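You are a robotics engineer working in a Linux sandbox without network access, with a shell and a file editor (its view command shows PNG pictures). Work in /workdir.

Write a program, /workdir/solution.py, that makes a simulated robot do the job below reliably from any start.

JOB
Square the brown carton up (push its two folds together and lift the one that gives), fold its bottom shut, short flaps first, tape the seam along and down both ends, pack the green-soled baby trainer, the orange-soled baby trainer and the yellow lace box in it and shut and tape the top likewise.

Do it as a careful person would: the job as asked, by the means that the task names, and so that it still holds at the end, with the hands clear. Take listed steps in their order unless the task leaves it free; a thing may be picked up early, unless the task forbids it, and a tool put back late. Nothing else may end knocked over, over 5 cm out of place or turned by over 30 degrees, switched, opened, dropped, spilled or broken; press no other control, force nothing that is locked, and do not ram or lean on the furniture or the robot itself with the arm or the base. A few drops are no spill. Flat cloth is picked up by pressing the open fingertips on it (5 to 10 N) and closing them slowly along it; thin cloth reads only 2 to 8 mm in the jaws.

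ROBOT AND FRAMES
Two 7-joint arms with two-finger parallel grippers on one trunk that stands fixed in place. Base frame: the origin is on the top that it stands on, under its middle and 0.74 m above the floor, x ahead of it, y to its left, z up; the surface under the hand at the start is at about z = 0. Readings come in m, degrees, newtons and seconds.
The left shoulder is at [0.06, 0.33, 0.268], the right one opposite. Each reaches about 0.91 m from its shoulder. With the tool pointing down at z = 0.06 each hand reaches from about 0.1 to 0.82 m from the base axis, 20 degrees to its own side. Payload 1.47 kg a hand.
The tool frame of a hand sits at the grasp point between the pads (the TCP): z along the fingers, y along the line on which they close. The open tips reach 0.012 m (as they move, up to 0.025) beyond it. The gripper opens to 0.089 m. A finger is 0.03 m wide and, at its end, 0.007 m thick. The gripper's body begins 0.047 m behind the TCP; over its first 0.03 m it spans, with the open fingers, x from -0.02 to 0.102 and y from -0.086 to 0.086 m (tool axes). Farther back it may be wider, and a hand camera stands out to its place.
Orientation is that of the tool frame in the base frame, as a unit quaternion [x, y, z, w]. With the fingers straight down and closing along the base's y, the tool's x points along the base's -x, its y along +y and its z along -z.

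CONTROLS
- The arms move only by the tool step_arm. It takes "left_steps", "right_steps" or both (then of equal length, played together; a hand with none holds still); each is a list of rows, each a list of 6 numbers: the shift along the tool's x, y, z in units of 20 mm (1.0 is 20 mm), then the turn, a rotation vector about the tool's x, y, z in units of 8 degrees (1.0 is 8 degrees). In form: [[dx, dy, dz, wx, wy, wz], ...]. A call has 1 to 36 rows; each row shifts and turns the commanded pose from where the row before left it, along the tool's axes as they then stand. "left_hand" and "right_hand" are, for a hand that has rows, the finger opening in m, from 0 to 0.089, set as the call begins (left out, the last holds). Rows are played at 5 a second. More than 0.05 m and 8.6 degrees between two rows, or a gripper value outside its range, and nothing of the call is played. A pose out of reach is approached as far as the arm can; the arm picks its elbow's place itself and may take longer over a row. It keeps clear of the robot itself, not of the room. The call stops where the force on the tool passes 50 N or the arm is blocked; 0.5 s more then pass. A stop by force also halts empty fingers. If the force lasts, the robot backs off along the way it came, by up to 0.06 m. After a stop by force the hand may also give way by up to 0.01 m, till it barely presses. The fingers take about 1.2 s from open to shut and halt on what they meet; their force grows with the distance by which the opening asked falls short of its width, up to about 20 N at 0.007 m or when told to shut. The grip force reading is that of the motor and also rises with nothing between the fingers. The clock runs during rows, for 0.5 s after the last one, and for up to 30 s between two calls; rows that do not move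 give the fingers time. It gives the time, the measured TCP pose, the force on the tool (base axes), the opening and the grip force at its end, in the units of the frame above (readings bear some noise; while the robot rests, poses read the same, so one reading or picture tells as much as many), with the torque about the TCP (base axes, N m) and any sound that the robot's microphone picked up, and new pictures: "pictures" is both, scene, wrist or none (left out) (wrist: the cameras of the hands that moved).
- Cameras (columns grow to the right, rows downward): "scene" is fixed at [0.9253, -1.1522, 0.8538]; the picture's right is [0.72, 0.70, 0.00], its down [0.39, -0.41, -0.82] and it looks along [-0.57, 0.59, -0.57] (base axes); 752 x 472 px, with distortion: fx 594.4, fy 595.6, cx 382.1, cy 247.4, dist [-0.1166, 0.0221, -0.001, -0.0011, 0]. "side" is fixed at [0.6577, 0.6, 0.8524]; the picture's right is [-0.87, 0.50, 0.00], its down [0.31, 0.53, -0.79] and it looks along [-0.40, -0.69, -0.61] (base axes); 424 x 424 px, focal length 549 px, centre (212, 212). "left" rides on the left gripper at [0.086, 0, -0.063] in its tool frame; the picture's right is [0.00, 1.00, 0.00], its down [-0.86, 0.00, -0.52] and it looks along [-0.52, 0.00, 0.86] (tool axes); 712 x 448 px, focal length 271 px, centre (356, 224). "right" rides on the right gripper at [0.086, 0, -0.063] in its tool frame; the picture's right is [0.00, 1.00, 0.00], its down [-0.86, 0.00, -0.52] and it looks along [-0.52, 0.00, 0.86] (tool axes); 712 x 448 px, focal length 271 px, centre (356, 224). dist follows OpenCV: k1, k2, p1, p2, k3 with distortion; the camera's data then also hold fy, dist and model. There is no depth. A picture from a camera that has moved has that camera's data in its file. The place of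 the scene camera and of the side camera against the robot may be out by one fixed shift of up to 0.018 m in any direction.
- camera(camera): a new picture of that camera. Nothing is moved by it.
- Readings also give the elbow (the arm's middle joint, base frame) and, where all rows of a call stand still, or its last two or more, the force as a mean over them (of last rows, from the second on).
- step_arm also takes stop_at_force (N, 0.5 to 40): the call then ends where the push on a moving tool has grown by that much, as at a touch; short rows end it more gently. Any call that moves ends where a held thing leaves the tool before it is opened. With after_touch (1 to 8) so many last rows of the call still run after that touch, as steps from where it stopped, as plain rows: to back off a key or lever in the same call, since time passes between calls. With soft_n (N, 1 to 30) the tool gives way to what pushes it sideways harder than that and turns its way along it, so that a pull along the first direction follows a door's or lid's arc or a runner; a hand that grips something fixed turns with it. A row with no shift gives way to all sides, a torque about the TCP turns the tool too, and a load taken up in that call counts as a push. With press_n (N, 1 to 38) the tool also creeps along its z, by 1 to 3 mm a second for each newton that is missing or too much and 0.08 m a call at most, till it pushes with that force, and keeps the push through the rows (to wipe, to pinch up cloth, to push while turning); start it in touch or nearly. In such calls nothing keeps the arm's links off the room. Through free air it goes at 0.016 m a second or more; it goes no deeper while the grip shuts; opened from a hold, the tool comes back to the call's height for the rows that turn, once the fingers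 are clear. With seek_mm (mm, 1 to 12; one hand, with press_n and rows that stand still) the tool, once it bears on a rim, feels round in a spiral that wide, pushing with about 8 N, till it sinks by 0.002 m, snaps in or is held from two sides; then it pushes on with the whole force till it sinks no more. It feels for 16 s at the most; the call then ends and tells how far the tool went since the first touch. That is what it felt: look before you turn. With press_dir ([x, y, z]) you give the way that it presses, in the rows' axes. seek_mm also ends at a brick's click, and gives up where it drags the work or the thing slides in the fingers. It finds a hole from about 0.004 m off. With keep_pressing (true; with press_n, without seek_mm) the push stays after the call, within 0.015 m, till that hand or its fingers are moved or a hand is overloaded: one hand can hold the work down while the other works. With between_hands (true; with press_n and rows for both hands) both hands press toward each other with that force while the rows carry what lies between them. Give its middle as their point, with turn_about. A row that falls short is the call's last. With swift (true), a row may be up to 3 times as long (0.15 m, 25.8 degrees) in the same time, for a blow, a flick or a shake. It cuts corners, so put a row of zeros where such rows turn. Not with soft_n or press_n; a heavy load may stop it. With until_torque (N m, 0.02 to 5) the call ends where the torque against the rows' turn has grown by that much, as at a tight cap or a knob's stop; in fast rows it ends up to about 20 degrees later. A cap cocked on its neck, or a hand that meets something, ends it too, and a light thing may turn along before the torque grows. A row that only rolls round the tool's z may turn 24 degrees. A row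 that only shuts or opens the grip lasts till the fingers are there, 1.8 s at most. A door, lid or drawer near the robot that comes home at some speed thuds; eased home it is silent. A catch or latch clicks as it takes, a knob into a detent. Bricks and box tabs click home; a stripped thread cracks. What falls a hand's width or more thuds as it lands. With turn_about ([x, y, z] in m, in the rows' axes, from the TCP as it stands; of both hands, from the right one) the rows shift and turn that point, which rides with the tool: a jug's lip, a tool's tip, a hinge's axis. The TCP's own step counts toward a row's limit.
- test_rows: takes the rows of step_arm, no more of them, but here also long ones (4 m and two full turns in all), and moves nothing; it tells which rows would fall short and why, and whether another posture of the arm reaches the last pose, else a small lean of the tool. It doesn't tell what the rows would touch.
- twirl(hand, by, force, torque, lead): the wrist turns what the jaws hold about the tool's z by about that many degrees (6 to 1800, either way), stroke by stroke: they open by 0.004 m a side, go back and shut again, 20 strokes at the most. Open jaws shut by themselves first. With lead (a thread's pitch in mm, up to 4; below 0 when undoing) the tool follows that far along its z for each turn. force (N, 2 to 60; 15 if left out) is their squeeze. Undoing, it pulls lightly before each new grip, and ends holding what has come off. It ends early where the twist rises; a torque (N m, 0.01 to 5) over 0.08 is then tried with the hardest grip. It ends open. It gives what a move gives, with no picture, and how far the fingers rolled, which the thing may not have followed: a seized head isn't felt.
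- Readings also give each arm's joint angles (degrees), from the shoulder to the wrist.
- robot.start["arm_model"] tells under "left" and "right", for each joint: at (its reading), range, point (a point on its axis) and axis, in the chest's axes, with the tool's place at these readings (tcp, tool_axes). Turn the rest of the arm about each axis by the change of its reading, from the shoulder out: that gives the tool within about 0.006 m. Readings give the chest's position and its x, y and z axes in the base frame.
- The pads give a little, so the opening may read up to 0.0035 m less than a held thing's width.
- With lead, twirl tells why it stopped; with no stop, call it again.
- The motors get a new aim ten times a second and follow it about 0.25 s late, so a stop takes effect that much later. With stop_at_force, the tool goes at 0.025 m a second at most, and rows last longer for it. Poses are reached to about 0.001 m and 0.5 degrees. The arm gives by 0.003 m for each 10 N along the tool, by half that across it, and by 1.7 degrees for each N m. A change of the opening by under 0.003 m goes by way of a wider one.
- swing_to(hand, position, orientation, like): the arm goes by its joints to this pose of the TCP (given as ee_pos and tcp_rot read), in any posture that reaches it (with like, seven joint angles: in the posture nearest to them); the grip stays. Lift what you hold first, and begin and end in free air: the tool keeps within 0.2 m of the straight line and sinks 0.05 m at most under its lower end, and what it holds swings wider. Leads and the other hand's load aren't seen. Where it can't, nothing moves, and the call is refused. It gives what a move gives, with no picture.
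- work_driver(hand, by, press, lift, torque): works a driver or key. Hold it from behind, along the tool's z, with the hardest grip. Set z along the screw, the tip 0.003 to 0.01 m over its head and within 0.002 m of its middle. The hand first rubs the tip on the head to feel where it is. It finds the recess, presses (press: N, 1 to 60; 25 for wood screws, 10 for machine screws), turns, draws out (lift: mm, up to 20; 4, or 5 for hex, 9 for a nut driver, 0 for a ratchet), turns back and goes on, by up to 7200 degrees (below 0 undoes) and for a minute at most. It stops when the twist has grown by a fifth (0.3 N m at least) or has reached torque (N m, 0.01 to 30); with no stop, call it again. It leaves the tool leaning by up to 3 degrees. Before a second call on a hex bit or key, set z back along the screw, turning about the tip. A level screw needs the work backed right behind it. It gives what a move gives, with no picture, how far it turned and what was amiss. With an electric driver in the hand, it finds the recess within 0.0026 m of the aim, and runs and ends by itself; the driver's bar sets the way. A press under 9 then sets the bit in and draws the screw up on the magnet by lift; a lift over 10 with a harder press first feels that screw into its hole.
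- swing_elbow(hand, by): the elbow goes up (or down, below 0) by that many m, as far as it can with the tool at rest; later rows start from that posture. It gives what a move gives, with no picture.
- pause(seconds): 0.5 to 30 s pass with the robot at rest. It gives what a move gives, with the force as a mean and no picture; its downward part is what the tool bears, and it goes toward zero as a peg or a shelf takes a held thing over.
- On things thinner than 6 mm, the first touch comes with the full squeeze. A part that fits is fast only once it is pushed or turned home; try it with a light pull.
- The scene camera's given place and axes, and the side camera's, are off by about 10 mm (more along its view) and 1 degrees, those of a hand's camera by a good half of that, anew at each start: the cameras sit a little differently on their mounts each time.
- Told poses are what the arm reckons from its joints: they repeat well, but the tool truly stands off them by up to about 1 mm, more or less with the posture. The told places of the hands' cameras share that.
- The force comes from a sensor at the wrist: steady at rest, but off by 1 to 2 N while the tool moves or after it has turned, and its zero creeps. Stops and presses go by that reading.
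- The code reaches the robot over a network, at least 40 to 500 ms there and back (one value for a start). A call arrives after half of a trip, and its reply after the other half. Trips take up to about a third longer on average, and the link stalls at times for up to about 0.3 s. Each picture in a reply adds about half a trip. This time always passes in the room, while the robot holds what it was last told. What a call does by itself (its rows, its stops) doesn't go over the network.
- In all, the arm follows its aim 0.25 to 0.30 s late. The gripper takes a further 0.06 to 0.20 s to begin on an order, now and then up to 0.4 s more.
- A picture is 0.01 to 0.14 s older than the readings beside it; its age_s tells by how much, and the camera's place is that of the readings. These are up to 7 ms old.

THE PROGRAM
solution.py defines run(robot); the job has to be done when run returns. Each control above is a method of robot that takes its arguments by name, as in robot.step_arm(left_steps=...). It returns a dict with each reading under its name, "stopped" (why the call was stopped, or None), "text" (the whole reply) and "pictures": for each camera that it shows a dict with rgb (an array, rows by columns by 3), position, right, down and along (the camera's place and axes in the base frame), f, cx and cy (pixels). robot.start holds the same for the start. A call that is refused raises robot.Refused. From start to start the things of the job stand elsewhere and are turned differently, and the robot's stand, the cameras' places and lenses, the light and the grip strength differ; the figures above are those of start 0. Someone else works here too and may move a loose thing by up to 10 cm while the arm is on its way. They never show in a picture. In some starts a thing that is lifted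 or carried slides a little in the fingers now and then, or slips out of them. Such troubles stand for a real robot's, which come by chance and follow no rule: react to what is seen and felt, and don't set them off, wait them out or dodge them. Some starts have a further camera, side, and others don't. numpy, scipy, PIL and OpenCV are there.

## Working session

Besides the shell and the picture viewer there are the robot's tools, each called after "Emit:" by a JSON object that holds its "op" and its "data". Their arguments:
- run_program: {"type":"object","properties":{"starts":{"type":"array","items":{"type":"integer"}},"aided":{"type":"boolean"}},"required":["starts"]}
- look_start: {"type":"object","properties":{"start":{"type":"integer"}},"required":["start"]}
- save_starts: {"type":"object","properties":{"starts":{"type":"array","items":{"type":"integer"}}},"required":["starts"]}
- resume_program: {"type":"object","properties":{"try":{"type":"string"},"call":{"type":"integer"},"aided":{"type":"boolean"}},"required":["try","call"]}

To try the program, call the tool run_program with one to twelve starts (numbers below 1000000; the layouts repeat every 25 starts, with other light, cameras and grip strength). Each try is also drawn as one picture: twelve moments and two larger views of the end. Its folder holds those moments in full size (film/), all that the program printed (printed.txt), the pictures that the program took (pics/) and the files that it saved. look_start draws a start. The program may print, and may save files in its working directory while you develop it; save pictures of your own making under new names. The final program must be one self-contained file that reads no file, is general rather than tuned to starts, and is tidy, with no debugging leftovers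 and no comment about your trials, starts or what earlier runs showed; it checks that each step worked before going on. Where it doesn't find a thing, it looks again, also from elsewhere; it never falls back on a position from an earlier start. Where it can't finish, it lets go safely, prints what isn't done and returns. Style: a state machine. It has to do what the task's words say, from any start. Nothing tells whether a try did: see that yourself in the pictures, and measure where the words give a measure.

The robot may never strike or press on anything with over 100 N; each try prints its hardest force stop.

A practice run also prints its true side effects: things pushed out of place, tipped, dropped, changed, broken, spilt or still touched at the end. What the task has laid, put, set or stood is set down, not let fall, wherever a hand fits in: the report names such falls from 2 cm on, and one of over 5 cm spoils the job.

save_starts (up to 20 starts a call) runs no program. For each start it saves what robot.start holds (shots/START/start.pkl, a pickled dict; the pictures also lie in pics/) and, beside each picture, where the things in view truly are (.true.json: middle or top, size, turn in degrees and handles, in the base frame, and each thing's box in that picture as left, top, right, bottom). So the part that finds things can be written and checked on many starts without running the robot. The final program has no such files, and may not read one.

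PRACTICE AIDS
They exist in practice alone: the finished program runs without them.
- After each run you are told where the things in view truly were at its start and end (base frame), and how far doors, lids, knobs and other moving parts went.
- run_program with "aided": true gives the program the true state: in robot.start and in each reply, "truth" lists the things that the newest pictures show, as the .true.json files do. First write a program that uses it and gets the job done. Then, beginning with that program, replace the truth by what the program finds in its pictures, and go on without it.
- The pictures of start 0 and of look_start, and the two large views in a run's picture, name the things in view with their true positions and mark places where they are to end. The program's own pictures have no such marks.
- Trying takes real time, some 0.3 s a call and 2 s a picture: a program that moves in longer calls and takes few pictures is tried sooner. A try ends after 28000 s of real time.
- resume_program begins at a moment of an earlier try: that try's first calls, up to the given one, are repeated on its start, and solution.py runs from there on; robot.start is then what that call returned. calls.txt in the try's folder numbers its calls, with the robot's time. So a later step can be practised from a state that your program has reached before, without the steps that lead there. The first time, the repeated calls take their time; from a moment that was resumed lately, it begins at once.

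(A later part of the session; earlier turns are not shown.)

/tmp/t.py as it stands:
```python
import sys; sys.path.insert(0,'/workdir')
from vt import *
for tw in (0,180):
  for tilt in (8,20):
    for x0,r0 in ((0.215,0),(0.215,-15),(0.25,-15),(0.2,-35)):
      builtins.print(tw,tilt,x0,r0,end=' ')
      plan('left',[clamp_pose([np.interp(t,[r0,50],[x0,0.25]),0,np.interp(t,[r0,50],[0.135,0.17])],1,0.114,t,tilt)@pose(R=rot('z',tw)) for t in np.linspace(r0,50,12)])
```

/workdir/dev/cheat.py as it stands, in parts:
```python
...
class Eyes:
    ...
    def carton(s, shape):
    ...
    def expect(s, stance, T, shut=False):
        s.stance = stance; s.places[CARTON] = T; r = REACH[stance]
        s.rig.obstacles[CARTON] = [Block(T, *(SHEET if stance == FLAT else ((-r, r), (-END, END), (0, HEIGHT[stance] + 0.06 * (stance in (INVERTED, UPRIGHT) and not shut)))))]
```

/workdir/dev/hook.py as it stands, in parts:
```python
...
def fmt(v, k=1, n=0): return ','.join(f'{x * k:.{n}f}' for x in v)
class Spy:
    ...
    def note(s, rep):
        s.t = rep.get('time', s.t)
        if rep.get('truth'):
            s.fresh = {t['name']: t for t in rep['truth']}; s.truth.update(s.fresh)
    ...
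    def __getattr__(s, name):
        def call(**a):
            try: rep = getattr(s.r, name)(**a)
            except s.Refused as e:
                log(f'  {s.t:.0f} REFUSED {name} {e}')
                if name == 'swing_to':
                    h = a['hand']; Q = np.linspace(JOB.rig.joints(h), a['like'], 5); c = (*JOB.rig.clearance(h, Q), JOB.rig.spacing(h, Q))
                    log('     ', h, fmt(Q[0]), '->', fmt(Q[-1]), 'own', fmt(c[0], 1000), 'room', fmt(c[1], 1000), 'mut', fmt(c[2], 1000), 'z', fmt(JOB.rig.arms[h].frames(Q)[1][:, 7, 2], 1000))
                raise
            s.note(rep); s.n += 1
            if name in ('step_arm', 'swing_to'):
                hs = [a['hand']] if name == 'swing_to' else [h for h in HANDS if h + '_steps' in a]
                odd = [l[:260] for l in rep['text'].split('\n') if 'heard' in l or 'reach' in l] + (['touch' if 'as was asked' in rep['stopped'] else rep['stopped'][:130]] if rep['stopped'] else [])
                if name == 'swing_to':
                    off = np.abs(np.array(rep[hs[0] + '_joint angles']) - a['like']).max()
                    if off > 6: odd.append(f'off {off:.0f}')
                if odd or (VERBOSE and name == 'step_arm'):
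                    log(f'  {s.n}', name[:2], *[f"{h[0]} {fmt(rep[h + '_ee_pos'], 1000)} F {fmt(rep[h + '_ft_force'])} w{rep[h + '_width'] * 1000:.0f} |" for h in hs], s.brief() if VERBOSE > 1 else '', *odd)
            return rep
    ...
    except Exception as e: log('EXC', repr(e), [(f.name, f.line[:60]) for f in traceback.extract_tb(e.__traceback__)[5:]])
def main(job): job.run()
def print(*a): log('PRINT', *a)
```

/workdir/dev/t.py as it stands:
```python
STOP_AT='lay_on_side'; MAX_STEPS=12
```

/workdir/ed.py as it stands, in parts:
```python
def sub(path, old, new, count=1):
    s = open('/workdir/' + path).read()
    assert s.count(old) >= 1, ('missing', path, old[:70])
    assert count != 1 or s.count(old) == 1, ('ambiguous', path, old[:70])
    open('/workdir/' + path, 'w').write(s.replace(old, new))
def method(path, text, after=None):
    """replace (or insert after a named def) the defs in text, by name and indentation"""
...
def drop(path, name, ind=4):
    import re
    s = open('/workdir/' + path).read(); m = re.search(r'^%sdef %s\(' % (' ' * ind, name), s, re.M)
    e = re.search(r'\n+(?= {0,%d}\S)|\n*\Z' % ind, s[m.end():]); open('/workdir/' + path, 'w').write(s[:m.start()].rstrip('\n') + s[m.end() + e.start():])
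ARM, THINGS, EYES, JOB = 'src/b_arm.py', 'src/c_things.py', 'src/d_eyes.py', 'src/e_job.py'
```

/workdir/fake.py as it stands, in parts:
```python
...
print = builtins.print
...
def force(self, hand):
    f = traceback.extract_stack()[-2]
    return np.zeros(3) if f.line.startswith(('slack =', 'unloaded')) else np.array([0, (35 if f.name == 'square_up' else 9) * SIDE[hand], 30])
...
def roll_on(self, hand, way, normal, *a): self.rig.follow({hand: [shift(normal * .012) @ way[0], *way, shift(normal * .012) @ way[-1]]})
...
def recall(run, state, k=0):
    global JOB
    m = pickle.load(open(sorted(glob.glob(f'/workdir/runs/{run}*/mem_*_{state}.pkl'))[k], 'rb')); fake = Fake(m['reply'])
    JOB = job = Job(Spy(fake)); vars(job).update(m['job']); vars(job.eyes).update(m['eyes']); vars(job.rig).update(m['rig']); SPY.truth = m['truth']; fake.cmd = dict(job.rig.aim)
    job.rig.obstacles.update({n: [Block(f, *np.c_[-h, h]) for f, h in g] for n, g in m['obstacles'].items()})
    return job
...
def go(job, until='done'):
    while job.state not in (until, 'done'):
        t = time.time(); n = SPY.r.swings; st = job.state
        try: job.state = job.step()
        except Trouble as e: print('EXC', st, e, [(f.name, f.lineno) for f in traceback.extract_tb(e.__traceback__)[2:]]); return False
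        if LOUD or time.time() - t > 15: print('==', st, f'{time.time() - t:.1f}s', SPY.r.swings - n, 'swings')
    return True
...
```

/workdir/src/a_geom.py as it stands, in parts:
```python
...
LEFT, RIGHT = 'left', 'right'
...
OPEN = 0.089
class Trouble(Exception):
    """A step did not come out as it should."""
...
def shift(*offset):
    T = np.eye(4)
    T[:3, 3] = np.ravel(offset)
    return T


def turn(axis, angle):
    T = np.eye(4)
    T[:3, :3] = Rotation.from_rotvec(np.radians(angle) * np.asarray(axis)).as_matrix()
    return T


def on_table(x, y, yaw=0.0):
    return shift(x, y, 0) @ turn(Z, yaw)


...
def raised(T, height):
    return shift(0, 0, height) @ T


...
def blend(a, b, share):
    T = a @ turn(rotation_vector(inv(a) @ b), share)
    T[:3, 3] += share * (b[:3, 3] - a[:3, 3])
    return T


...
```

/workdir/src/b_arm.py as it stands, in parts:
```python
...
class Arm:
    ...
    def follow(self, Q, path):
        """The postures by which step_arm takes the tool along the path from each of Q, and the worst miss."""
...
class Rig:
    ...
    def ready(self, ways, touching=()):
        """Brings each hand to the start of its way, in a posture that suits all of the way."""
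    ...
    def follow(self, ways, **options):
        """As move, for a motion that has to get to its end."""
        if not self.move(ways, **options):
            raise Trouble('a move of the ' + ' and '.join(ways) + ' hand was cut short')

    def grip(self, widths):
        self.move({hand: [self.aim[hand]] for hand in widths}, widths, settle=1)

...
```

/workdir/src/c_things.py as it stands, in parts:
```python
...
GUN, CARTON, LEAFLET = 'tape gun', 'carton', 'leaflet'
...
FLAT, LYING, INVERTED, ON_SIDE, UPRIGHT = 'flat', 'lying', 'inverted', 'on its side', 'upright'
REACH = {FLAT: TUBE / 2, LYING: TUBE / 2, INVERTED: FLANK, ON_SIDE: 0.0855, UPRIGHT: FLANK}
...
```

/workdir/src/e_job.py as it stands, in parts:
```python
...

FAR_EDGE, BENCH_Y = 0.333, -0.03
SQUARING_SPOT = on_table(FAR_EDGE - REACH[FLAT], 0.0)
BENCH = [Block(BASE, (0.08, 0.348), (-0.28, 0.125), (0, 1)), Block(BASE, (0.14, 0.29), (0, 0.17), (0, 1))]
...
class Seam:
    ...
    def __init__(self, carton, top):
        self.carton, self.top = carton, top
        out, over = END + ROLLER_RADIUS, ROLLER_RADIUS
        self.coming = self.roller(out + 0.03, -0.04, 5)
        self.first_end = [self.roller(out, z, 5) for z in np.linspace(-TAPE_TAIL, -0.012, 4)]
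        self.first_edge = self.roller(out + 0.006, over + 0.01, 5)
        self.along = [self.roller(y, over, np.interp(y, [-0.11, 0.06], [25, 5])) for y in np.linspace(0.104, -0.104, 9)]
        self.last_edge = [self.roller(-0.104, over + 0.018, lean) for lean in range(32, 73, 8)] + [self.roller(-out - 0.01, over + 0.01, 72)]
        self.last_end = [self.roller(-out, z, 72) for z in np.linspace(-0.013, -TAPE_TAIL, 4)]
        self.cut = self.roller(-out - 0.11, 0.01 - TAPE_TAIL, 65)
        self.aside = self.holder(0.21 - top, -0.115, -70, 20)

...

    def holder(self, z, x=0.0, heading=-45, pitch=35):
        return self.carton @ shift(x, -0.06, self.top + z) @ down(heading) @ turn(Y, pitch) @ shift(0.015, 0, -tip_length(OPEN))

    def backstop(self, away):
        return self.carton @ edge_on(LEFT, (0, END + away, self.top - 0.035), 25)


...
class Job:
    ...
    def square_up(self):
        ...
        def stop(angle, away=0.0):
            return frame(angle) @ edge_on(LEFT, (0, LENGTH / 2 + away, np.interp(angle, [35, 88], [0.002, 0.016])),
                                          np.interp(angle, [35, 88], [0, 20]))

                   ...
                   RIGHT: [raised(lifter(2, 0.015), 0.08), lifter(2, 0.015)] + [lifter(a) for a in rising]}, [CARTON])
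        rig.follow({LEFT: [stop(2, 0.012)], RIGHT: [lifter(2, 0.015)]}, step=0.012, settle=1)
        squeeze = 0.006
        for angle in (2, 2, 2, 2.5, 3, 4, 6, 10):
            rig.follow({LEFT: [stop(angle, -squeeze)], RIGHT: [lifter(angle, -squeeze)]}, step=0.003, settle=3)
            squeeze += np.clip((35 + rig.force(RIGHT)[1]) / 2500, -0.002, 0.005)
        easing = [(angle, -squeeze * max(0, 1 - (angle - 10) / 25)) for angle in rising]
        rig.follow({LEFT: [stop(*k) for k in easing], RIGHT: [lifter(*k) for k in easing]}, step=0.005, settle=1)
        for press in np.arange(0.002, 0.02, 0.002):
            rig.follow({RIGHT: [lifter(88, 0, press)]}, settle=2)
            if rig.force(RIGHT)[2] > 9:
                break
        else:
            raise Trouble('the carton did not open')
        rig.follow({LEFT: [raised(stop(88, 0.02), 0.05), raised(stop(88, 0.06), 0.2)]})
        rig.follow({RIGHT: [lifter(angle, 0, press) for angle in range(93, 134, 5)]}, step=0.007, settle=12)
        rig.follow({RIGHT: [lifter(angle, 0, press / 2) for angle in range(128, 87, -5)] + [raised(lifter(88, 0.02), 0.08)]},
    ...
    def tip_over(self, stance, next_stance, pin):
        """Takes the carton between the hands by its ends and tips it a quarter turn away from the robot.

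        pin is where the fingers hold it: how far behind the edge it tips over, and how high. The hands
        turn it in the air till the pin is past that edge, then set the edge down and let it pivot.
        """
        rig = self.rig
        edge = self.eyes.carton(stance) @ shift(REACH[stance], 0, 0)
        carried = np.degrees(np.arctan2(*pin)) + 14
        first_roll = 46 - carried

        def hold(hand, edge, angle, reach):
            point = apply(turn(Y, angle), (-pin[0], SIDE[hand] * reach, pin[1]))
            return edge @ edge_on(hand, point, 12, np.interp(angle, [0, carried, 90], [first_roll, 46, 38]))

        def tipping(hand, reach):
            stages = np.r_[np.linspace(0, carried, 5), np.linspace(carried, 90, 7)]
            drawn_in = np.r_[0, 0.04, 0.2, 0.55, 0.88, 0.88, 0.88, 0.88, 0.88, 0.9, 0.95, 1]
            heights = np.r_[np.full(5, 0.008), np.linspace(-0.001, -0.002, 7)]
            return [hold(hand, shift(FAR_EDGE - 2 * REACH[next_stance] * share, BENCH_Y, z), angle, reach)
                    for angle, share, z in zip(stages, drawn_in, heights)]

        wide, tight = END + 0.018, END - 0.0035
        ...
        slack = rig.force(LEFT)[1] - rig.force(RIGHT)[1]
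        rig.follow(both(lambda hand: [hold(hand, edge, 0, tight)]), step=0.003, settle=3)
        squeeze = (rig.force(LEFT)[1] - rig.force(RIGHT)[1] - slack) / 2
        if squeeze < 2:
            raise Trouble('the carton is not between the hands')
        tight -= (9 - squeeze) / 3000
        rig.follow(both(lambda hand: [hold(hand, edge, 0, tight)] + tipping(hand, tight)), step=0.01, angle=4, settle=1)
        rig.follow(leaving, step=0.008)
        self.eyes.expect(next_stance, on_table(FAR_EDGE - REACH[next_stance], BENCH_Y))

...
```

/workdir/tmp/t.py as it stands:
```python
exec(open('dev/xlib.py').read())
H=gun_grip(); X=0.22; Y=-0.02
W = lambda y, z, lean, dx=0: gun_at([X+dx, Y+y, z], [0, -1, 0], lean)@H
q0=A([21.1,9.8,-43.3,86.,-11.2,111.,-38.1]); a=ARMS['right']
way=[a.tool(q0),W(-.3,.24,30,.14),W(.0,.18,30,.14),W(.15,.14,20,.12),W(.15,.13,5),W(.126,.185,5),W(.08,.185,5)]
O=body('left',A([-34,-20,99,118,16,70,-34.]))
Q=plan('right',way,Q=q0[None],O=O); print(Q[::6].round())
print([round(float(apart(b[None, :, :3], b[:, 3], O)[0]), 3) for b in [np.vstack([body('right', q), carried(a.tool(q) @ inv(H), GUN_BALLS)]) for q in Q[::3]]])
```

```bash
cd /workdir && sed -i 's/\[first_roll, 46, 38\]/[first_roll, 46, 25]/' src/e_job.py && cat > tmp/s2.py <<'EOF'
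import fake, os
from fake import *
fake.PLAN_LIMIT = 0
for x, y in list(itertools.product((0.232, 0.25), (-0.045, -0.02)))[int(os.environ['P'])::2]:
    job = recall('040', 'stand_up'); job.eyes.expect(LYING, on_table(x, y)); print(x, y)
    job.eyes.note(LEAFLET, on_table(x + 0.133, -0.15))
    go(job, 'fold_short_flaps')
job.state = 'lay_on_side'; go(job, 'pack')
EOF
./par tmp/s2.py
```

```text
0.232 -0.045
    plan carton 1.6 mut 188 | l 22,-44,14,139,19,80,120 o/r 129,51 lim 42 | r 54,-53,-14,143,-4,82,135 o/r 123,155 lim 38
    plan tip_over 15.0 mut 177 | l 15,-23,26,137,-163,-50,-60 o/r 74,35 lim 11 | r 155,91,-147,164,48,98,75 o/r 55,30 lim 6
   !! tip_over:277 r own 55 room 39 mut 220 lim 6 q 162,96,-134,175,61,94,76
   !! tip_over:279 r own 56 room 39 mut 177 lim 6 q 163,96,-130,173,64,94,79
   !! tip_over:284 r own 60 room 29 mut 177 lim 7 q 117,41,-104,139,50,89,74
0.25 -0.045
    plan carton 1.6 mut 188 | l 22,-44,14,139,19,80,120 o/r 129,51 lim 42 | r 54,-53,-14,143,-4,82,135 o/r 123,159 lim 38
    plan tip_over 12.3 mut 163 | l 15,-19,24,134,-165,-50,-60 o/r 73,42 lim 10 | r 104,-50,-39,148,142,-64,-5 o/r 68,15 lim 11
   !! tip_over:279 l own 126 room 95 mut 164 lim 7 q 15,-11,31,138,-168,-36,-54
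   !! tip_over:284 l own 73 room 42 mut 162 lim 7 q 13,26,15,109,-163,-63,-70
    plan carton 1.7 mut 188 | l 22,-44,14,139,19,80,120 o/r 129,51 lim 42 | r 30,-51,1,143,9,82,120 o/r 123,135 lim 38
    plan tip_over 1.6 mut 158 | l -2,-50,32,152,38,76,100 o/r 69,60 lim 21 | r 140,75,-139,152,50,104,70 o/r 90,28 lim 20
    plan carton 0.8 mut 188 | l 22,-44,14,139,19,80,120 o/r 129,51 lim 42 | r 38,-51,-4,143,5,82,125 o/r 123,174 lim 38
    plan tip_over 1.5 mut 159 | l -2,-48,32,152,37,74,100 o/r 69,55 lim 21 | r 140,73,-137,153,51,102,70 o/r 90,31 lim 20
0.232 -0.02
    plan carton 1.6 mut 188 | l 22,-44,14,139,19,80,120 o/r 129,51 lim 42 | r 54,-53,-14,143,-4,82,135 o/r 123,159 lim 38
    plan tip_over 11.6 mut 177 | l 15,-26,21,140,-162,-51,-65 o/r 74,35 lim 11 | r 150,95,-142,162,55,104,75 o/r 63,25 lim 9
0.25 -0.02
    plan carton 1.6 mut 188 | l 22,-44,14,139,19,80,120 o/r 129,51 lim 42 | r 54,-53,-14,143,-4,82,135 o/r 123,159 lim 38
    plan tip_over 11.8 mut 161 | l 16,-22,19,138,-164,-51,-65 o/r 73,42 lim 11 | r 111,-47,-42,146,140,-64,0 o/r 65,18 lim 10
    plan carton 1.7 mut 188 | l 22,-44,14,139,19,80,120 o/r 129,51 lim 42 | r 30,-51,1,143,9,82,120 o/r 123,135 lim 38
    plan tip_over 1.6 mut 158 | l -2,-50,32,152,38,76,100 o/r 69,60 lim 21 | r 140,75,-139,152,50,104,70 o/r 90,28 lim 20
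    plan carton 0.8 mut 188 | l 22,-44,14,139,19,80,120 o/r 129,51 lim 42 | r 38,-51,-4,143,5,82,125 o/r 123,174 lim 38
    plan tip_over 1.5 mut 159 | l -2,-48,32,152,37,74,100 o/r 69,55 lim 21 | r 140,73,-137,153,51,102,70 o/r 90,31 lim 20
```

```bash
cd /workdir && python3 - <<'EOF'
from ed import *
sub(JOB, """            drawn_in = np.r_[0, 0.04, 0.2, 0.55, 0.88, 0.88, 0.88, 0.88, 0.88, 0.9, 0.95, 1]
            heights = np.r_[np.full(5, 0.008), np.linspace(-0.001, -0.002, 7)]
            return [hold(hand, shift(FAR_EDGE - 2 * REACH[next_stance] * share, BENCH_Y, z), angle, reach)
                    for angle, share, z in zip(stages, drawn_in, heights)]
""", """            drawn_in = np.r_[0, 0.06, 0.26, 0.6, np.full(5, 0.9), 0.92, 0.96, 1]
            heights = np.r_[np.full(5, 0.008), np.linspace(-0.001, -0.002, 7)]
            return [hold(hand, raised(blend(edge, last_edge, share), z), angle, reach)
                    for angle, share, z in zip(stages, drawn_in, heights)]
""")
sub(JOB, "        carried = np.degrees", "        last_edge = STANDING_SPOT @ shift(-REACH[next_stance], 0, 0)\n        carried = np.degrees")
sub(JOB, "on_table(FAR_EDGE - REACH[next_stance], BENCH_Y))", "STANDING_SPOT)")
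sub(JOB, """FAR_EDGE, BENCH_Y = 0.333, -0.03
SQUARING_SPOT = on_table(FAR_EDGE - REACH[FLAT], 0.0)""", """SQUARING_SPOT, STANDING_SPOT = on_table(0.232, 0.0), on_table(0.254, -0.03)""")
EOF
./par tmp/s2.py | grep -v 'plan carton'
```

```text
0.232 -0.045
Traceback (most recent call last):
  File "<stdin>", line 7, in <module>
  File "/workdir/fake.py", line 54, in go
    try: job.state = job.step()
                     ~~~~~~~~^^
  File "/workdir/src/e_job.py", line 82, in step
    return getattr(self, self.state)()
           ~~~~~~~~~~~~~~~~~~~~~~~~~^^
  File "/workdir/src/e_job.py", line 289, in stand_up
    self.tip_over(LYING, INVERTED, (0.115, 0.132))
    ~~~~~~~~~~~~~^^^^^^^^^^^^^^^^^^^^^^^^^^^^^^^^^
  File "/workdir/src/e_job.py", line 256, in tip_over
    edge = self.eyes.carton(stance) @ shift(REACH[stance], 0, 0)
           ~~~~~~~~~~~~~~~~^^^^^^^^
  File "/workdir/dev/cheat.py", line 40, in carton
    T = edge_on(hand, (0.255, BENCH_Y + 0.12 * SIDE[hand], 0.30), 10)
                              ^^^^^^^
NameError: name 'BENCH_Y' is not defined. Did you mean: 'BENCH'?
0.232 -0.02
Traceback (most recent call last):
  File "<stdin>", line 7, in <module>
  File "/workdir/fake.py", line 54, in go
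    try: job.state = job.step()
                     ~~~~~~~~^^
  File "/workdir/src/e_job.py", line 82, in step
    return getattr(self, self.state)()
           ~~~~~~~~~~~~~~~~~~~~~~~~~^^
  File "/workdir/src/e_job.py", line 289, in stand_up
    self.tip_over(LYING, INVERTED, (0.115, 0.132))
    ~~~~~~~~~~~~~^^^^^^^^^^^^^^^^^^^^^^^^^^^^^^^^^
  File "/workdir/src/e_job.py", line 256, in tip_over
    edge = self.eyes.carton(stance) @ shift(REACH[stance], 0, 0)
           ~~~~~~~~~~~~~~~~^^^^^^^^
  File "/workdir/dev/cheat.py", line 40, in carton
    T = edge_on(hand, (0.255, BENCH_Y + 0.12 * SIDE[hand], 0.30), 10)
                              ^^^^^^^
NameError: name 'BENCH_Y' is not defined. Did you mean: 'BENCH'?
```

```bash
cd /workdir && sed -i 's/BENCH_Y + /-0.03 + /g' dev/cheat.py && sed -i 's/(0.115, 0.132)/(0.097, 0.135)/' src/e_job.py && ./par tmp/s2.py | grep -v 'plan carton'
```

```text
0.232 -0.045
    plan tip_over 4.9 mut 169 | l 21,-48,21,157,26,62,115 o/r 70,55 lim 16 | r 146,81,-143,159,49,99,70 o/r 73,41 lim 13
0.25 -0.045
    plan tip_over 3.1 mut 172 | l 14,-46,25,155,29,62,110 o/r 72,73 lim 18 | r 145,76,-142,157,50,95,70 o/r 78,57 lim 15
    plan tip_over 1.6 mut 159 | l -2,-50,32,152,38,76,100 o/r 69,60 lim 21 | r 140,75,-139,152,50,104,70 o/r 90,28 lim 20
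    plan tip_over 1.3 mut 177 | l 7,-43,25,152,31,69,105 o/r 79,55 lim 21 | r -0,-50,20,156,29,75,95 o/r 72,49 lim 16
0.232 -0.02
    plan tip_over 4.6 mut 116 | l 150,81,-136,154,57,99,80 o/r 87,22 lim 19 | r 149,80,-141,157,52,98,75 o/r 77,41 lim 15
0.25 -0.02
    plan tip_over 3.2 mut 127 | l 150,75,-134,152,56,93,80 o/r 92,34 lim 20 | r 149,74,-139,156,51,93,75 o/r 82,55 lim 17
    plan tip_over 1.6 mut 159 | l -2,-50,32,152,38,76,100 o/r 69,60 lim 21 | r 140,75,-139,152,50,104,70 o/r 90,28 lim 20
    plan tip_over 1.3 mut 177 | l 7,-43,25,152,31,69,105 o/r 79,55 lim 21 | r -0,-50,20,156,29,75,95 o/r 72,49 lim 16
```

```bash
cd /workdir && python3 - <<'EOF'
from ed import *
sub(JOB, "def holder(self, z, x=0.0, heading=-45, pitch=35):\n        return self.carton @ shift(x, -0.06,", "def holder(self, z, y=-0.06, x=0.0, heading=-45, pitch=35):\n        return self.carton @ shift(x, y,")
sub(JOB, "self.holder(0.21 - top, -0.115, -70, 20)", "self.holder(0.21 - top, x=-0.115, heading=-70, pitch=20)")
drop(JOB, 'backstop')
sub(JOB, "        self.aside =", "        self.steadying = self.holder(0, y=0.0)\n        self.aside =")
method(JOB, '''
    def bear_down(self, hand, T, force):
        """Lowers the open fingers on what lies at T till they press on it with the force."""
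        rig = self.rig
        rig.grip({hand: OPEN})
        unloaded = rig.force(hand)[2]
        for height in np.arange(0.005, -0.018, -0.002):
            rig.follow({hand: [raised(T, height)]}, step=0.005, settle=2)
            if rig.force(hand)[2] - unloaded > force:
                return
        raise Trouble('the fingers do not meet the carton')

    def hold_flaps(self):
        """Brings the gun to the start of the seam, and holds the long flaps shut with the other hand."""
        rig, seam = self.rig, self.seam()
        rig.grip({LEFT: 0})
        rig.ready({LEFT: [seam.holder(0.1), *[seam.holder(0)] * 4, seam.holder(0.04), *[seam.aside] * 3, seam.steadying],
                   RIGHT: [seam.coming, seam.coming, seam.first_end[0], seam.first_edge, *[seam.along[1]] * 3,
                           seam.along[-1], *seam.last_edge[-1:] * 2, seam.last_end[-1], seam.cut]}, [CARTON])
        self.bear_down(LEFT, seam.holder(0), 26)
        return 'tape_first_end'

    def tape_last_end(self):
        rig, seam = self.rig, self.seam()
        rig.follow({LEFT: [raised(seam.steadying, 0.03)]})
        self.bear_down(LEFT, seam.steadying, 15)
        self.roll_on(RIGHT, seam.last_end, -seam.carton[:3, 1], 4.5, 0.0012)
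        rig.follow({RIGHT: [seam.cut]}, step=0.012)
        rig.follow({LEFT: [raised(seam.steadying, 0.12)]})
        return 'put_gun_back'
''', after='seam')
EOF
python3 - <<'EOF'
import fake
from fake import *
for st in (INVERTED, UPRIGHT):
    job = recall('041', 'take_gun'); fake.PLAN_LIMIT = 1.5; job.eyes.expect(st, STANDING_SPOT)
    go(job, 'lay_on_side')
EOF
```

```text
    plan hold_flaps 5.7 mut 31 | l -10,9,94,111,139,-48,-120 o/r 111,25 lim 36 | r 18,21,48,75,14,99,65 o/r 82,85 lim 49
   !! tape_seam:414 l own 117 room 25 mut 27 lim 38 q 13,25,88,112,137,-55,-131
   !! tape_seam:415 r own 88 room 128 mut 27 lim 52 q -10,-26,9,110,29,126,1
    plan put_gun_back 2.3 mut 170 | r 8,8,-28,90,-13,109,-35 o/r 87,17 lim 18
    plan hold_flaps 12.2 mut 14 | l 8,9,78,122,128,-39,-105 o/r 86,18 lim 39 | r 15,20,48,88,14,89,60 o/r 98,67 lim 46
   !! tape_first_end:406 r own 130 room 172 mut 17 lim 80 q 12,16,49,82,17,98,61
   !! tape_first_end:407 r own 127 room 174 mut 22 lim 77 q 4,4,47,92,23,101,51
    plan put_gun_back 2.3 mut 163 | r 8,8,-28,90,-13,109,-35 o/r 87,17 lim 18
```

```bash
cd /workdir && sed -i 's/self.holder(0, y=0.0)/self.holder(0, y=-0.035)/' src/e_job.py && python3 - <<'EOF'
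import fake
from fake import *
for st in (INVERTED, UPRIGHT):
  for yaw in (-4, 4):
    job = recall('041', 'take_gun'); fake.PLAN_LIMIT = 2.5; job.eyes.expect(st, STANDING_SPOT @ turn(Z, yaw))
    go(job, 'lay_on_side')
EOF
```

```text
    plan hold_flaps 5.7 mut 31 | l -15,13,102,113,135,-48,-120 o/r 119,23 lim 36 | r 22,19,40,75,17,99,65 o/r 84,84 lim 48
    plan hold_flaps 7.3 mut 25 | l 8,5,74,109,143,-47,-120 o/r 118,34 lim 32 | r 28,19,36,74,17,102,60 o/r 79,69 lim 47
   !! bear_down:385 l own 128 room 51 mut 27 lim 32 q 8,5,74,109,143,-47,-120
   !! tape_first_end:406 r own 109 room 151 mut 27 lim 66 q 27,20,36,63,18,112,63
   !! tape_seam:414 l own 118 room 33 mut 27 lim 35 q 19,22,80,110,140,-54,-130
   !! tape_seam:415 r own 90 room 148 mut 27 lim 53 q 1,-22,2,107,26,125,2
    plan hold_flaps 5.6 mut 40 | l 14,3,67,121,141,-33,-120 o/r 97,20 lim 24 | r 20,17,40,89,18,88,60 o/r 99,84 lim 41
    plan hold_flaps 9.3 mut 40 | l 59,5,23,119,138,-36,-110 o/r 128,16 lim 11 | r 26,17,37,87,17,91,55 o/r 94,43 lim 51
```

```bash
cd /workdir && ./res 039 square_up && echo "STOP_AT='pack'; MAX_STEPS=20; VERBOSE=1" > dev/t.py && sed -i "s/^def main(job): job.run()/def main(job):\n    job.state = START_AT or job.state; job.run()\nSTART_AT = None/" dev/hook.py && echo "START_AT='place_sheet'" >> dev/t.py && ./mk cheat t mem
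```

```text
039_start9 call 64
```

Emit:
{"op": "resume_program", "data": {"try": "039_start9", "call": 64, "aided": true}}

```text
start 9: the program ran to its end; ended at 229 s after 50 calls; force stops 0; side effects: none; picture: runs/042_start9/film.png
truly, at the start (base frame, m): brown carton middle [0.239, -0.058, 0.002], turned -88.0 degrees; green-soled baby trainer middle [0.224, 0.294, 0.029], turned -66.0 degrees; brown carton inside top [0.199, -0.059, 0.079], turned -88.0 degrees; orange-soled baby trainer middle [0.247, 0.154, 0.029], turned 67.0 degrees; yellow lace box middle [0.06, 0.138, 0.013], turned -124.0 degrees; leaflet middle [0.474, -0.144, 0.133], turned -93.0 degrees; notebook middle [0.501, 0.295, 0.007], turned -10.0 degrees; brown carton back top flap middle [0.327, -0.206, 0.011], turned to 0.0 degrees (shut 90.0, open 0.0); brown carton front top flap middle [0.322, -0.056, 0.002], turned to 0.0 degrees (shut 90.0, open 0.0); brown carton left top flap middle [0.318, -0.021, 0.008], turned to 0.0 degrees (shut 90.0, open 0.0); brown carton right top flap middle [0.324, -0.241, 0.004], turned to -0.0 degrees (shut 90.0, open 0.0); brown carton back wall middle [0.243, -0.208, 0.011], turned to 178.0 degrees (shut 90.0, open 0.0); brown carton left wall middle [0.238, -0.023, 0.008], turned to 2.0 degrees (shut 90.0, open 0.0); brown carton right wall middle [0.244, -0.243, 0.004], turned to 2.0 degrees (shut 90.0, open 0.0); brown carton back bottom flap middle [0.159, -0.21, 0.011], turned to 0.0 degrees (shut 90.0, open 0.0); brown carton front bottom flap middle [0.155, -0.061, 0.002], turned to 0.0 degrees (shut 90.0, open 0.0)
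truly, at the end (base frame, m): brown carton middle [0.261, 0.164, 0.002], turned -98.0 degrees; green-soled baby trainer middle [0.229, 0.309, 0.029], turned -88.0 degrees; brown carton inside top [0.222, 0.17, 0.079], turned -98.0 degrees; orange-soled baby trainer middle [0.364, 0.321, 0.029], turned 36.0 degrees; yellow lace box middle [0.06, 0.138, 0.013], turned -124.0 degrees; brown carton back wall middle [0.244, 0.041, 0.089], turned to 146.4 degrees (shut 90.0, open 0.0); brown carton back top flap middle [0.328, 0.029, 0.089], turned to 0.0 degrees (shut 90.0, open 0.0); brown carton right wall middle [0.238, -0.008, 0.044], turned to 33.6 degrees (shut 90.0, open 0.0); brown carton back bottom flap middle [0.161, 0.052, 0.089], turned to 0.0 degrees (shut 90.0, open 0.0); brown carton right top flap middle [0.317, -0.018, 0.044], turned to -0.0 degrees (shut 90.0, open 0.0); brown carton left wall middle [0.268, 0.212, 0.047], turned to 33.6 degrees (shut 90.0, open 0.0); brown carton left top flap middle [0.347, 0.201, 0.046], turned to 1.5 degrees (shut 90.0, open 0.0); brown carton right bottom flap middle [0.159, 0.003, 0.044], turned to -0.0 degrees (shut 90.0, open 0.0); brown carton left bottom flap middle [0.188, 0.223, 0.047], turned to 0.5 degrees (shut 90.0, open 0.0); brown carton front top flap middle [0.344, 0.153, 0.002], turned to 0.2 degrees (shut 90.0, open 0.0); brown carton front bottom flap middle [0.178, 0.175, 0.002], turned to 0.0 degrees (shut 90.0, open 0.0)
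truly, parts that move: brown carton back top flap turns from 90 (shut) to 0 (open) degrees: 0 at the start, 0 to 0 on the way, 0 at the end; brown carton front top flap turns from 90 (shut) to 0 (open) degrees: 0 at the start, 0 to 0.2 on the way, 0.2 at the end; brown carton left top flap turns from 90 (shut) to 0 (open) degrees: 0 at the start, 0 to 1.5 on the way, 1.5 at the end; brown carton right top flap turns from 90 (shut) to 0 (open) degrees: -0 at the start, -0 to -0 on the way, -0 at the end; brown carton back wall turns from 90 (shut) to 0 (open) degrees: 178 at the start, 86.8 to 178 on the way, 146.4 at the end; brown carton left wall turns from 90 (shut) to 0 (open) degrees: 2 at the start, 2 to 93.2 on the way, 33.6 at the end; brown carton right wall turns from 90 (shut) to 0 (open) degrees: 2 at the start, 2 to 93.2 on the way, 33.6 at the end; brown carton back bottom flap turns from 90 (shut) to 0 (open) degrees: 0 at the start, 0 to 0 on the way, 0 at the end
```

```bash
cd /workdir && N=24 W=150 ./lg; R=039 N=22 W=150 ./lg | head -19
```

```text
# runs/042_start9
== square_up t=143 call 79
  80 st l 255,109,320 F 0,-0,1 w30 | r 254,-169,320 F 0,1,-1 w89 | 
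  82 sw r 257,-60,175 F 1,0,0 w89 |  off 10
  86 st l 230,136,25 F -0,-0,1 w30 | r 233,-233,23 F 0,1,0 w89 | 
  87 st l 230,124,26 F 0,12,4 w30 | r 233,-217,23 F -0,-13,1 w89 | 
  88 st l 230,125,26 F 0,22,9 w30 | r 232,-216,23 F -1,-23,-0 w89 | 
  89 st l 230,125,26 F 1,32,12 w30 | r 233,-215,22 F -1,-35,0 w89 | 
  90 st l 230,125,26 F 1,32,12 w30 | r 232,-215,23 F -1,-33,0 w89 | 
  91 st l 230,125,26 F 1,33,12 w30 | r 232,-214,25 F -1,-37,1 w89 | 
  92 st l 230,125,26 F 1,32,11 w30 | r 233,-214,28 F -1,-34,1 w89 | 
  93 st l 230,126,26 F 2,32,11 w30 | r 233,-214,33 F -0,-36,2 w89 | 
  94 st l 230,126,26 F 2,32,12 w30 | r 233,-212,44 F -0,-35,4 w89 | 
  95 st l 229,66,29 F 1,14,-3 w30 | r 231,-142,157 F -1,-13,6 w89 | 
  96 st r 231,-142,157 F -2,-12,11 w89 | 
  97 st l 230,120,233 F -0,-0,0 w30 | 
  98 st r 230,-32,113 F 0,1,0 w89 | 
  99 st r 230,-159,235 F 1,1,0 w89 | 
== stand_up t=199 call 99
  102 sw r 308,1,329 F 1,1,0 w89 |  off 48
    carton lying 261,164 -8.0 lw=34 C 261,164,2 y-98 t0
  110 st l 255,109,320 F -0,-0,1 w22 | r 255,-169,320 F 0,1,-1 w22 | 
  113 st l 304,311,154 F -0,0,1 w22 | r 262,11,154 F 0,1,-0 w22 | 
  114 st l 302,290,154 F -0,0,1 w22 | r 265,32,154 F 0,1,-1 w22 | 
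EXC Trouble('the carton is not between the hands') [('stand_up', 'self.tip_over(LYING, INVERTED, (0.097, 0.135))'), ('tip_over', "raise Trouble('the c
# runs/039_start9
  92 st l 216,94,28 F 1,-0,-0 w30 | r 217,-194,132 F -1,-2,0 w89 | lw=54 C 216,-35,5 y-90 t1
  93 st l 215,85,28 F 0,2,-0 w30 | r 217,-189,139 F -0,-2,-0 w89 | lw=62 C 215,-45,5 y-90 t2
  94 st l 216,77,29 F 0,2,-0 w30 | r 217,-184,145 F -1,-1,0 w89 | lw=67 C 214,-55,7 y-91 t2
  95 st l 216,69,29 F -0,3,-2 w30 | r 217,-179,150 F -0,-3,1 w89 | lw=73 C 214,-63,8 y-91 t2
  96 st l 216,61,29 F -0,5,-1 w30 | r 217,-172,154 F -1,-3,3 w89 | lw=80 C 214,-71,8 y-90 t2
  97 st l 216,51,29 F 0,2,-2 w30 | r 216,-165,156 F -1,-1,2 w89 | lw=89 C 215,-84,6 y-90 t2
  98 st l 216,43,30 F 0,3,-1 w30 | r 216,-160,156 F -1,-3,0 w89 | lw=94 C 216,-95,2 y-90 t0
  99 st r 216,-159,155 F -1,-3,2 w89 | lw=95 C 216,-95,2 y-90 t0
  100 st r 216,-159,153 F -1,-4,4 w89 | lw=95 C 216,-95,2 y-90 t0
  101 st r 216,-159,152 F -2,-4,8 w89 | lw=95 C 216,-95,2 y-90 t0
  102 st r 217,-159,152 F -3,-4,12 w89 | lw=95 C 216,-95,2 y-90 t0
  104 st l 216,102,230 F -0,-0,1 w30 | lw=95 C 216,-95,2 y-90 t0
  105 st r 217,-140,148 F -1,-0,4 w89 | lw=104 C 216,-95,2 y-90 t0
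  106 st r 216,-114,143 F -1,0,2 w89 | lw=111 C 216,-82,2 y-90 t0
  107 st r 217,-90,134 F -1,-0,0 w89 | lw=119 C 216,-73,2 y-90 t0
  108 st r 216,-68,121 F -1,0,1 w89 | lw=130 C 216,-67,2 y-90 t0
  109 st r 217,-49,108 F -2,-5,14 w90 | lw=135 C 217,-52,2 y-90 t0
  110 st r 216,-78,128 F 0,1,1 w89 | lw=124 C 216,-58,2 y-90 t0
```

```bash
cd /workdir && python3 - <<'EOF'
from ed import *
sub(JOB, "[35, 88], [0, 20]", "[35, 88], [0, 27]")
sub(JOB, "np.arange(0.002, 0.02, 0.002)", "np.arange(0.006, 0.016, 0.0015)")
sub('dev/hook.py', "odd.append(f'off {off:.0f}')", "odd.append(f'off {fmt(a[\"like\"])} got {fmt(rep[hs[0] + \"_joint angles\"])}')")
EOF
./res 042 square_up; echo "STOP_AT='pack'; MAX_STEPS=20; VERBOSE=1" > dev/t.py; ./mk cheat t mem
```

```text
042_start9 call 79
```

Emit:
{"op": "resume_program", "data": {"try": "042_start9", "call": 79, "aided": true}}

```text
start 9: the program ran to its end; ended at 407 s after 116 calls; force stops 0; side effects: pk carton back bottom is still touched; pk carton front bottom is still touched; pk gun is still touched; picture: runs/043_start9/film.png
truly, at the start (base frame, m): brown carton middle [0.239, -0.058, 0.002], turned -88.0 degrees; green-soled baby trainer middle [0.224, 0.294, 0.029], turned -66.0 degrees; brown carton inside top [0.199, -0.059, 0.079], turned -88.0 degrees; orange-soled baby trainer middle [0.247, 0.154, 0.029], turned 67.0 degrees; yellow lace box middle [0.06, 0.138, 0.013], turned -124.0 degrees; leaflet middle [0.474, -0.144, 0.133], turned -93.0 degrees; notebook middle [0.501, 0.295, 0.007], turned -10.0 degrees; brown carton back top flap middle [0.327, -0.206, 0.011], turned to 0.0 degrees (shut 90.0, open 0.0); brown carton front top flap middle [0.322, -0.056, 0.002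], turned to 0.0 degrees (shut 90.0, open 0.0); brown carton left top flap middle [0.318, -0.021, 0.008], turned to 0.0 degrees (shut 90.0, open 0.0); brown carton right top flap middle [0.324, -0.241, 0.004], turned to -0.0 degrees (shut 90.0, open 0.0); brown carton back wall middle [0.243, -0.208, 0.011], turned to 178.0 degrees (shut 90.0, open 0.0); brown carton left wall middle [0.238, -0.023, 0.008], turned to 2.0 degrees (shut 90.0, open 0.0); brown carton right wall middle [0.244, -0.243, 0.004], turned to 2.0 degrees (shut 90.0, open 0.0); brown carton back bottom flap middle [0.159, -0.21, 0.011], turned to 0.0 degrees (shut 90.0, open 0.0); brown carton front bottom flap middle [0.155, -0.061, 0.002], turned to 0.0 degrees (shut 90.0, open 0.0)
truly, at the end (base frame, m): brown carton middle [0.175, -0.035, 0.121], turned -86.0 degrees; green-soled baby trainer middle [0.224, 0.294, 0.029], turned -66.0 degrees; brown carton inside top [0.252, -0.03, 0.161], turned -86.0 degrees; orange-soled baby trainer middle [0.358, 0.23, 0.029], turned 0.0 degrees; yellow lace box middle [0.06, 0.138, 0.013], turned -124.0 degrees; brown carton right bottom flap middle [0.258, -0.107, 0.163], turned to 90.0 degrees (shut 90.0, open 0.0); brown carton back bottom flap middle [0.291, -0.034, 0.167], turned to 90.3 degrees (shut 90.0, open 0.0); brown carton right wall middle [0.259, -0.145, 0.121], turned to 87.4 degrees (shut 90.0, open 0.0); brown carton front bottom flap middle [0.214, -0.033, 0.167], turned to 90.3 degrees (shut 90.0, open 0.0); brown carton back wall middle [0.329, -0.032, 0.121], turned to 92.6 degrees (shut 90.0, open 0.0); red tape gun middle [0.223, 0.143, 0.303], turned 158.0 degrees; brown carton left bottom flap middle [0.246, 0.04, 0.163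], turned to 90.0 degrees (shut 90.0, open 0.0); brown carton right top flap middle [0.259, -0.145, 0.041], turned to -0.0 degrees (shut 90.0, open 0.0); brown carton back top flap middle [0.329, -0.032, 0.038], turned to 0.7 degrees (shut 90.0, open 0.0); brown carton front top flap middle [0.176, -0.035, 0.038], turned to 1.1 degrees (shut 90.0, open 0.0); brown carton left wall middle [0.245, 0.078, 0.121], turned to 87.4 degrees (shut 90.0, open 0.0)
truly, parts that move: brown carton back top flap turns from 90 (shut) to 0 (open) degrees: 0 at the start, 0 to 1.5 on the way, 0.7 at the end; brown carton front top flap turns from 90 (shut) to 0 (open) degrees: 0 at the start, 0 to 1.7 on the way, 1.1 at the end; brown carton left top flap turns from 90 (shut) to 0 (open) degrees: 0 at the start, 0 to 0 on the way, 0 at the end; brown carton right top flap turns from 90 (shut) to 0 (open) degrees: -0 at the start, -0 to -0 on the way, -0 at the end; brown carton back wall turns from 90 (shut) to 0 (open) degrees: 178 at the start, 45 to 178 on the way, 92.6 at the end; brown carton left wall turns from 90 (shut) to 0 (open) degrees: 2 at the start, 2 to 135 on the way, 87.4 at the end; brown carton right wall turns from 90 (shut) to 0 (open) degrees: 2 at the start, 2 to 135 on the way, 87.4 at the end; brown carton back bottom flap turns from 90 (shut) to 0 (open) degrees: 0 at the start, 0 to 90.3 on the way, 90.3 at the end
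```

```bash
cd /workdir && N=40 W=190 ./lg '^==|EXC|off|REF|carton|plan|heard|->'
```

```text
# runs/043_start9
== square_up t=144 call 79
  82 sw r 257,-60,176 F 1,1,0 w89 |  off 97,2,-83,148,-117,-53,143 got 88,1,-74,148,-116,-53,143
== stand_up t=205 call 101
  104 sw r 309,1,327 F 1,1,0 w89 |  off 117,-36,-98,146,-97,-48,146 got 70,12,-56,146,-79,-89,148
    carton lying 231,-37 0.0 lw=85 C 231,-37,2 y-90 t0
== fold_short_flaps t=253 call 121
    carton inverted 254,-30 1.8 lw=88 C 178,-30,122 y-88 t90
== fold_long_flaps t=288 call 137
    carton inverted 254,-32 1.0 lbf=87 lw=88 rbf=85 C 177,-32,122 y-89 t90
== take_gun t=320 call 151
    carton inverted 252,-32 3.6 bbf=45 fbf=45 lbf=88 lw=88 rbf=88 C 176,-35,122 y-86 t90
  161 sw r -36,-698,337 F -2,1,-1 w54 |  off -62,-86,-71,170,1,9,-65 got -63,-82,-64,169,25,10,-82
== hold_flaps t=350 call 165
    plan hold_flaps 7.0 mut 26 | l 10,5,72,109,143,-47,-120 o/r 118,33 lim 32 | r 27,19,36,75,17,102,60 o/r 79,74 lim 47
  171 sw r 329,56,588 F -0,1,-4 w22 |  off 27,1,28,60,1,100,32 got 33,1,22,59,1,101,33
== tape_first_end t=389 call 185
EXC Trouble('a move of the right hand was cut short') [('tape_first_end', 'rig.follow({RIGHT: [seam.first_edge]}, step=0.008)'), ('follow', "raise Trouble('a move of the ' + ' and '.join(way
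```

```bash
cd /workdir && N=23 W=400 ./lg | head -22; tail -2 runs/043_start9/calls.txt | cut -c1-600
```

```text
# runs/043_start9
  175 st l 261,-96,196 F -0,1,11 w90 | 
  176 st l 260,-96,195 F 1,-0,12 w90 | 
  177 st l 260,-96,193 F 0,-0,12 w90 | 
  178 st l 261,-96,192 F 0,-0,12 w90 | 
  179 st l 261,-97,189 F 0,-0,12 w90 | 
  180 st l 261,-97,187 F 0,0,12 w90 | 
  181 st l 260,-97,186 F 1,-1,13 w91 | 
  182 st l 260,-98,186 F 0,-1,15 w91 | 
  183 st l 260,-98,186 F 0,0,20 w91 | 
  184 st l 260,-98,186 F -1,1,24 w91 | 
  185 st l 260,-98,185 F -1,3,29 w91 | 
== tape_first_end t=389 call 185
  186 st r 244,116,369 F -0,1,-4 w22 | 
  187 st r 244,108,369 F -0,2,-5 w22 | 
  188 st r 245,104,369 F -1,2,-4 w22 | 
  189 st r 245,100,369 F -0,3,-5 w22 | 
  190 st r 245,98,370 F -0,4,-4 w22 | 
  191 st r 246,97,384 F -0,4,-5 w22 | 
  192 st r 246,96,398 F -0,5,-5 w22 | 
  193 st r 246,96,413 F -0,5,-4 w22 | 
  194 st r 243,116,412 F 0,1,-4 w22 | 
194 406.3 s step_arm
195 407.3 s step_arm
```

```bash
cd /workdir && N=2 W=500 ./lg; ls runs/043_start9/film | tail -4; grep -n "def gun_at\|def gun_grip\|def roller_pose" -A7 dev/xlib.py | cut -c1-220
```

```text
# runs/043_start9
  195 st r 243,117,413 F -0,1,-5 w22 |  right hand out of reach, approached as far as the arm can: row 1 (row 1: the arm would meet the other arm; short by 0.006 m and 0.0 degrees)
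EXC Trouble('a move of the right hand was cut short') [('tape_first_end', 'rig.follow({RIGHT: [seam.first_edge]}, step=0.008)'), ('follow', "raise Trouble('a move of the ' + ' and '.join(ways) + ' hand")]
08_316s.png
09_344s.png
10_383s.png
11_407s.png
196:def gun_grip(gx=-0.112, beta=60, z=0.030):
197-    b = np.radians(beta); return pose([gx, -0.012, z], axes([np.sin(b), 0, -np.cos(b)], [np.cos(b), 0, np.sin(b)]))
198:def gun_at(roller, travel, lean):
199-    t = unit(travel); l = np.radians(lean); Z = A([0, 0, 1.0])
200-    x = -(np.sin(l) * t + np.cos(l) * Z); y = -np.cos(l) * t + np.sin(l) * Z
201-    return pose(roller, np.column_stack([x, y, np.cross(x, y)])) @ pose([-0.139, 0.044, -0.029])
202-def take2(g, G, H):
203-    g.grip('right', 0.05)
204-    swing(g, 'right', up(G @ H, 0.15))
205-    g.go('right', G @ H, hold=2); print(g.q('right'))
--
404:def roller_pose(X, Y, y, z, lean, F=(0, 0)):
405-    G = gun_at([X, Y + y, z], [0, -1, 0], lean); T = G @ gun_grip(); f = A([0, *F]); w = A([0, 0, -4.2]); p = T[:3, 3]
406-    M = np.cross(pt(G, .139, -.044, .029) - p, f) + np.cross(pt(G, .03, 0.01, .029) - p, w); f = f + w
407-    d = 0.00015 * (f + T[:3, 2] * (f @ T[:3, 2]))
408-    return pose(p - d, Rot.from_rotvec(-np.radians(1.7) * M).as_matrix() @ T[:3, :3])
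```

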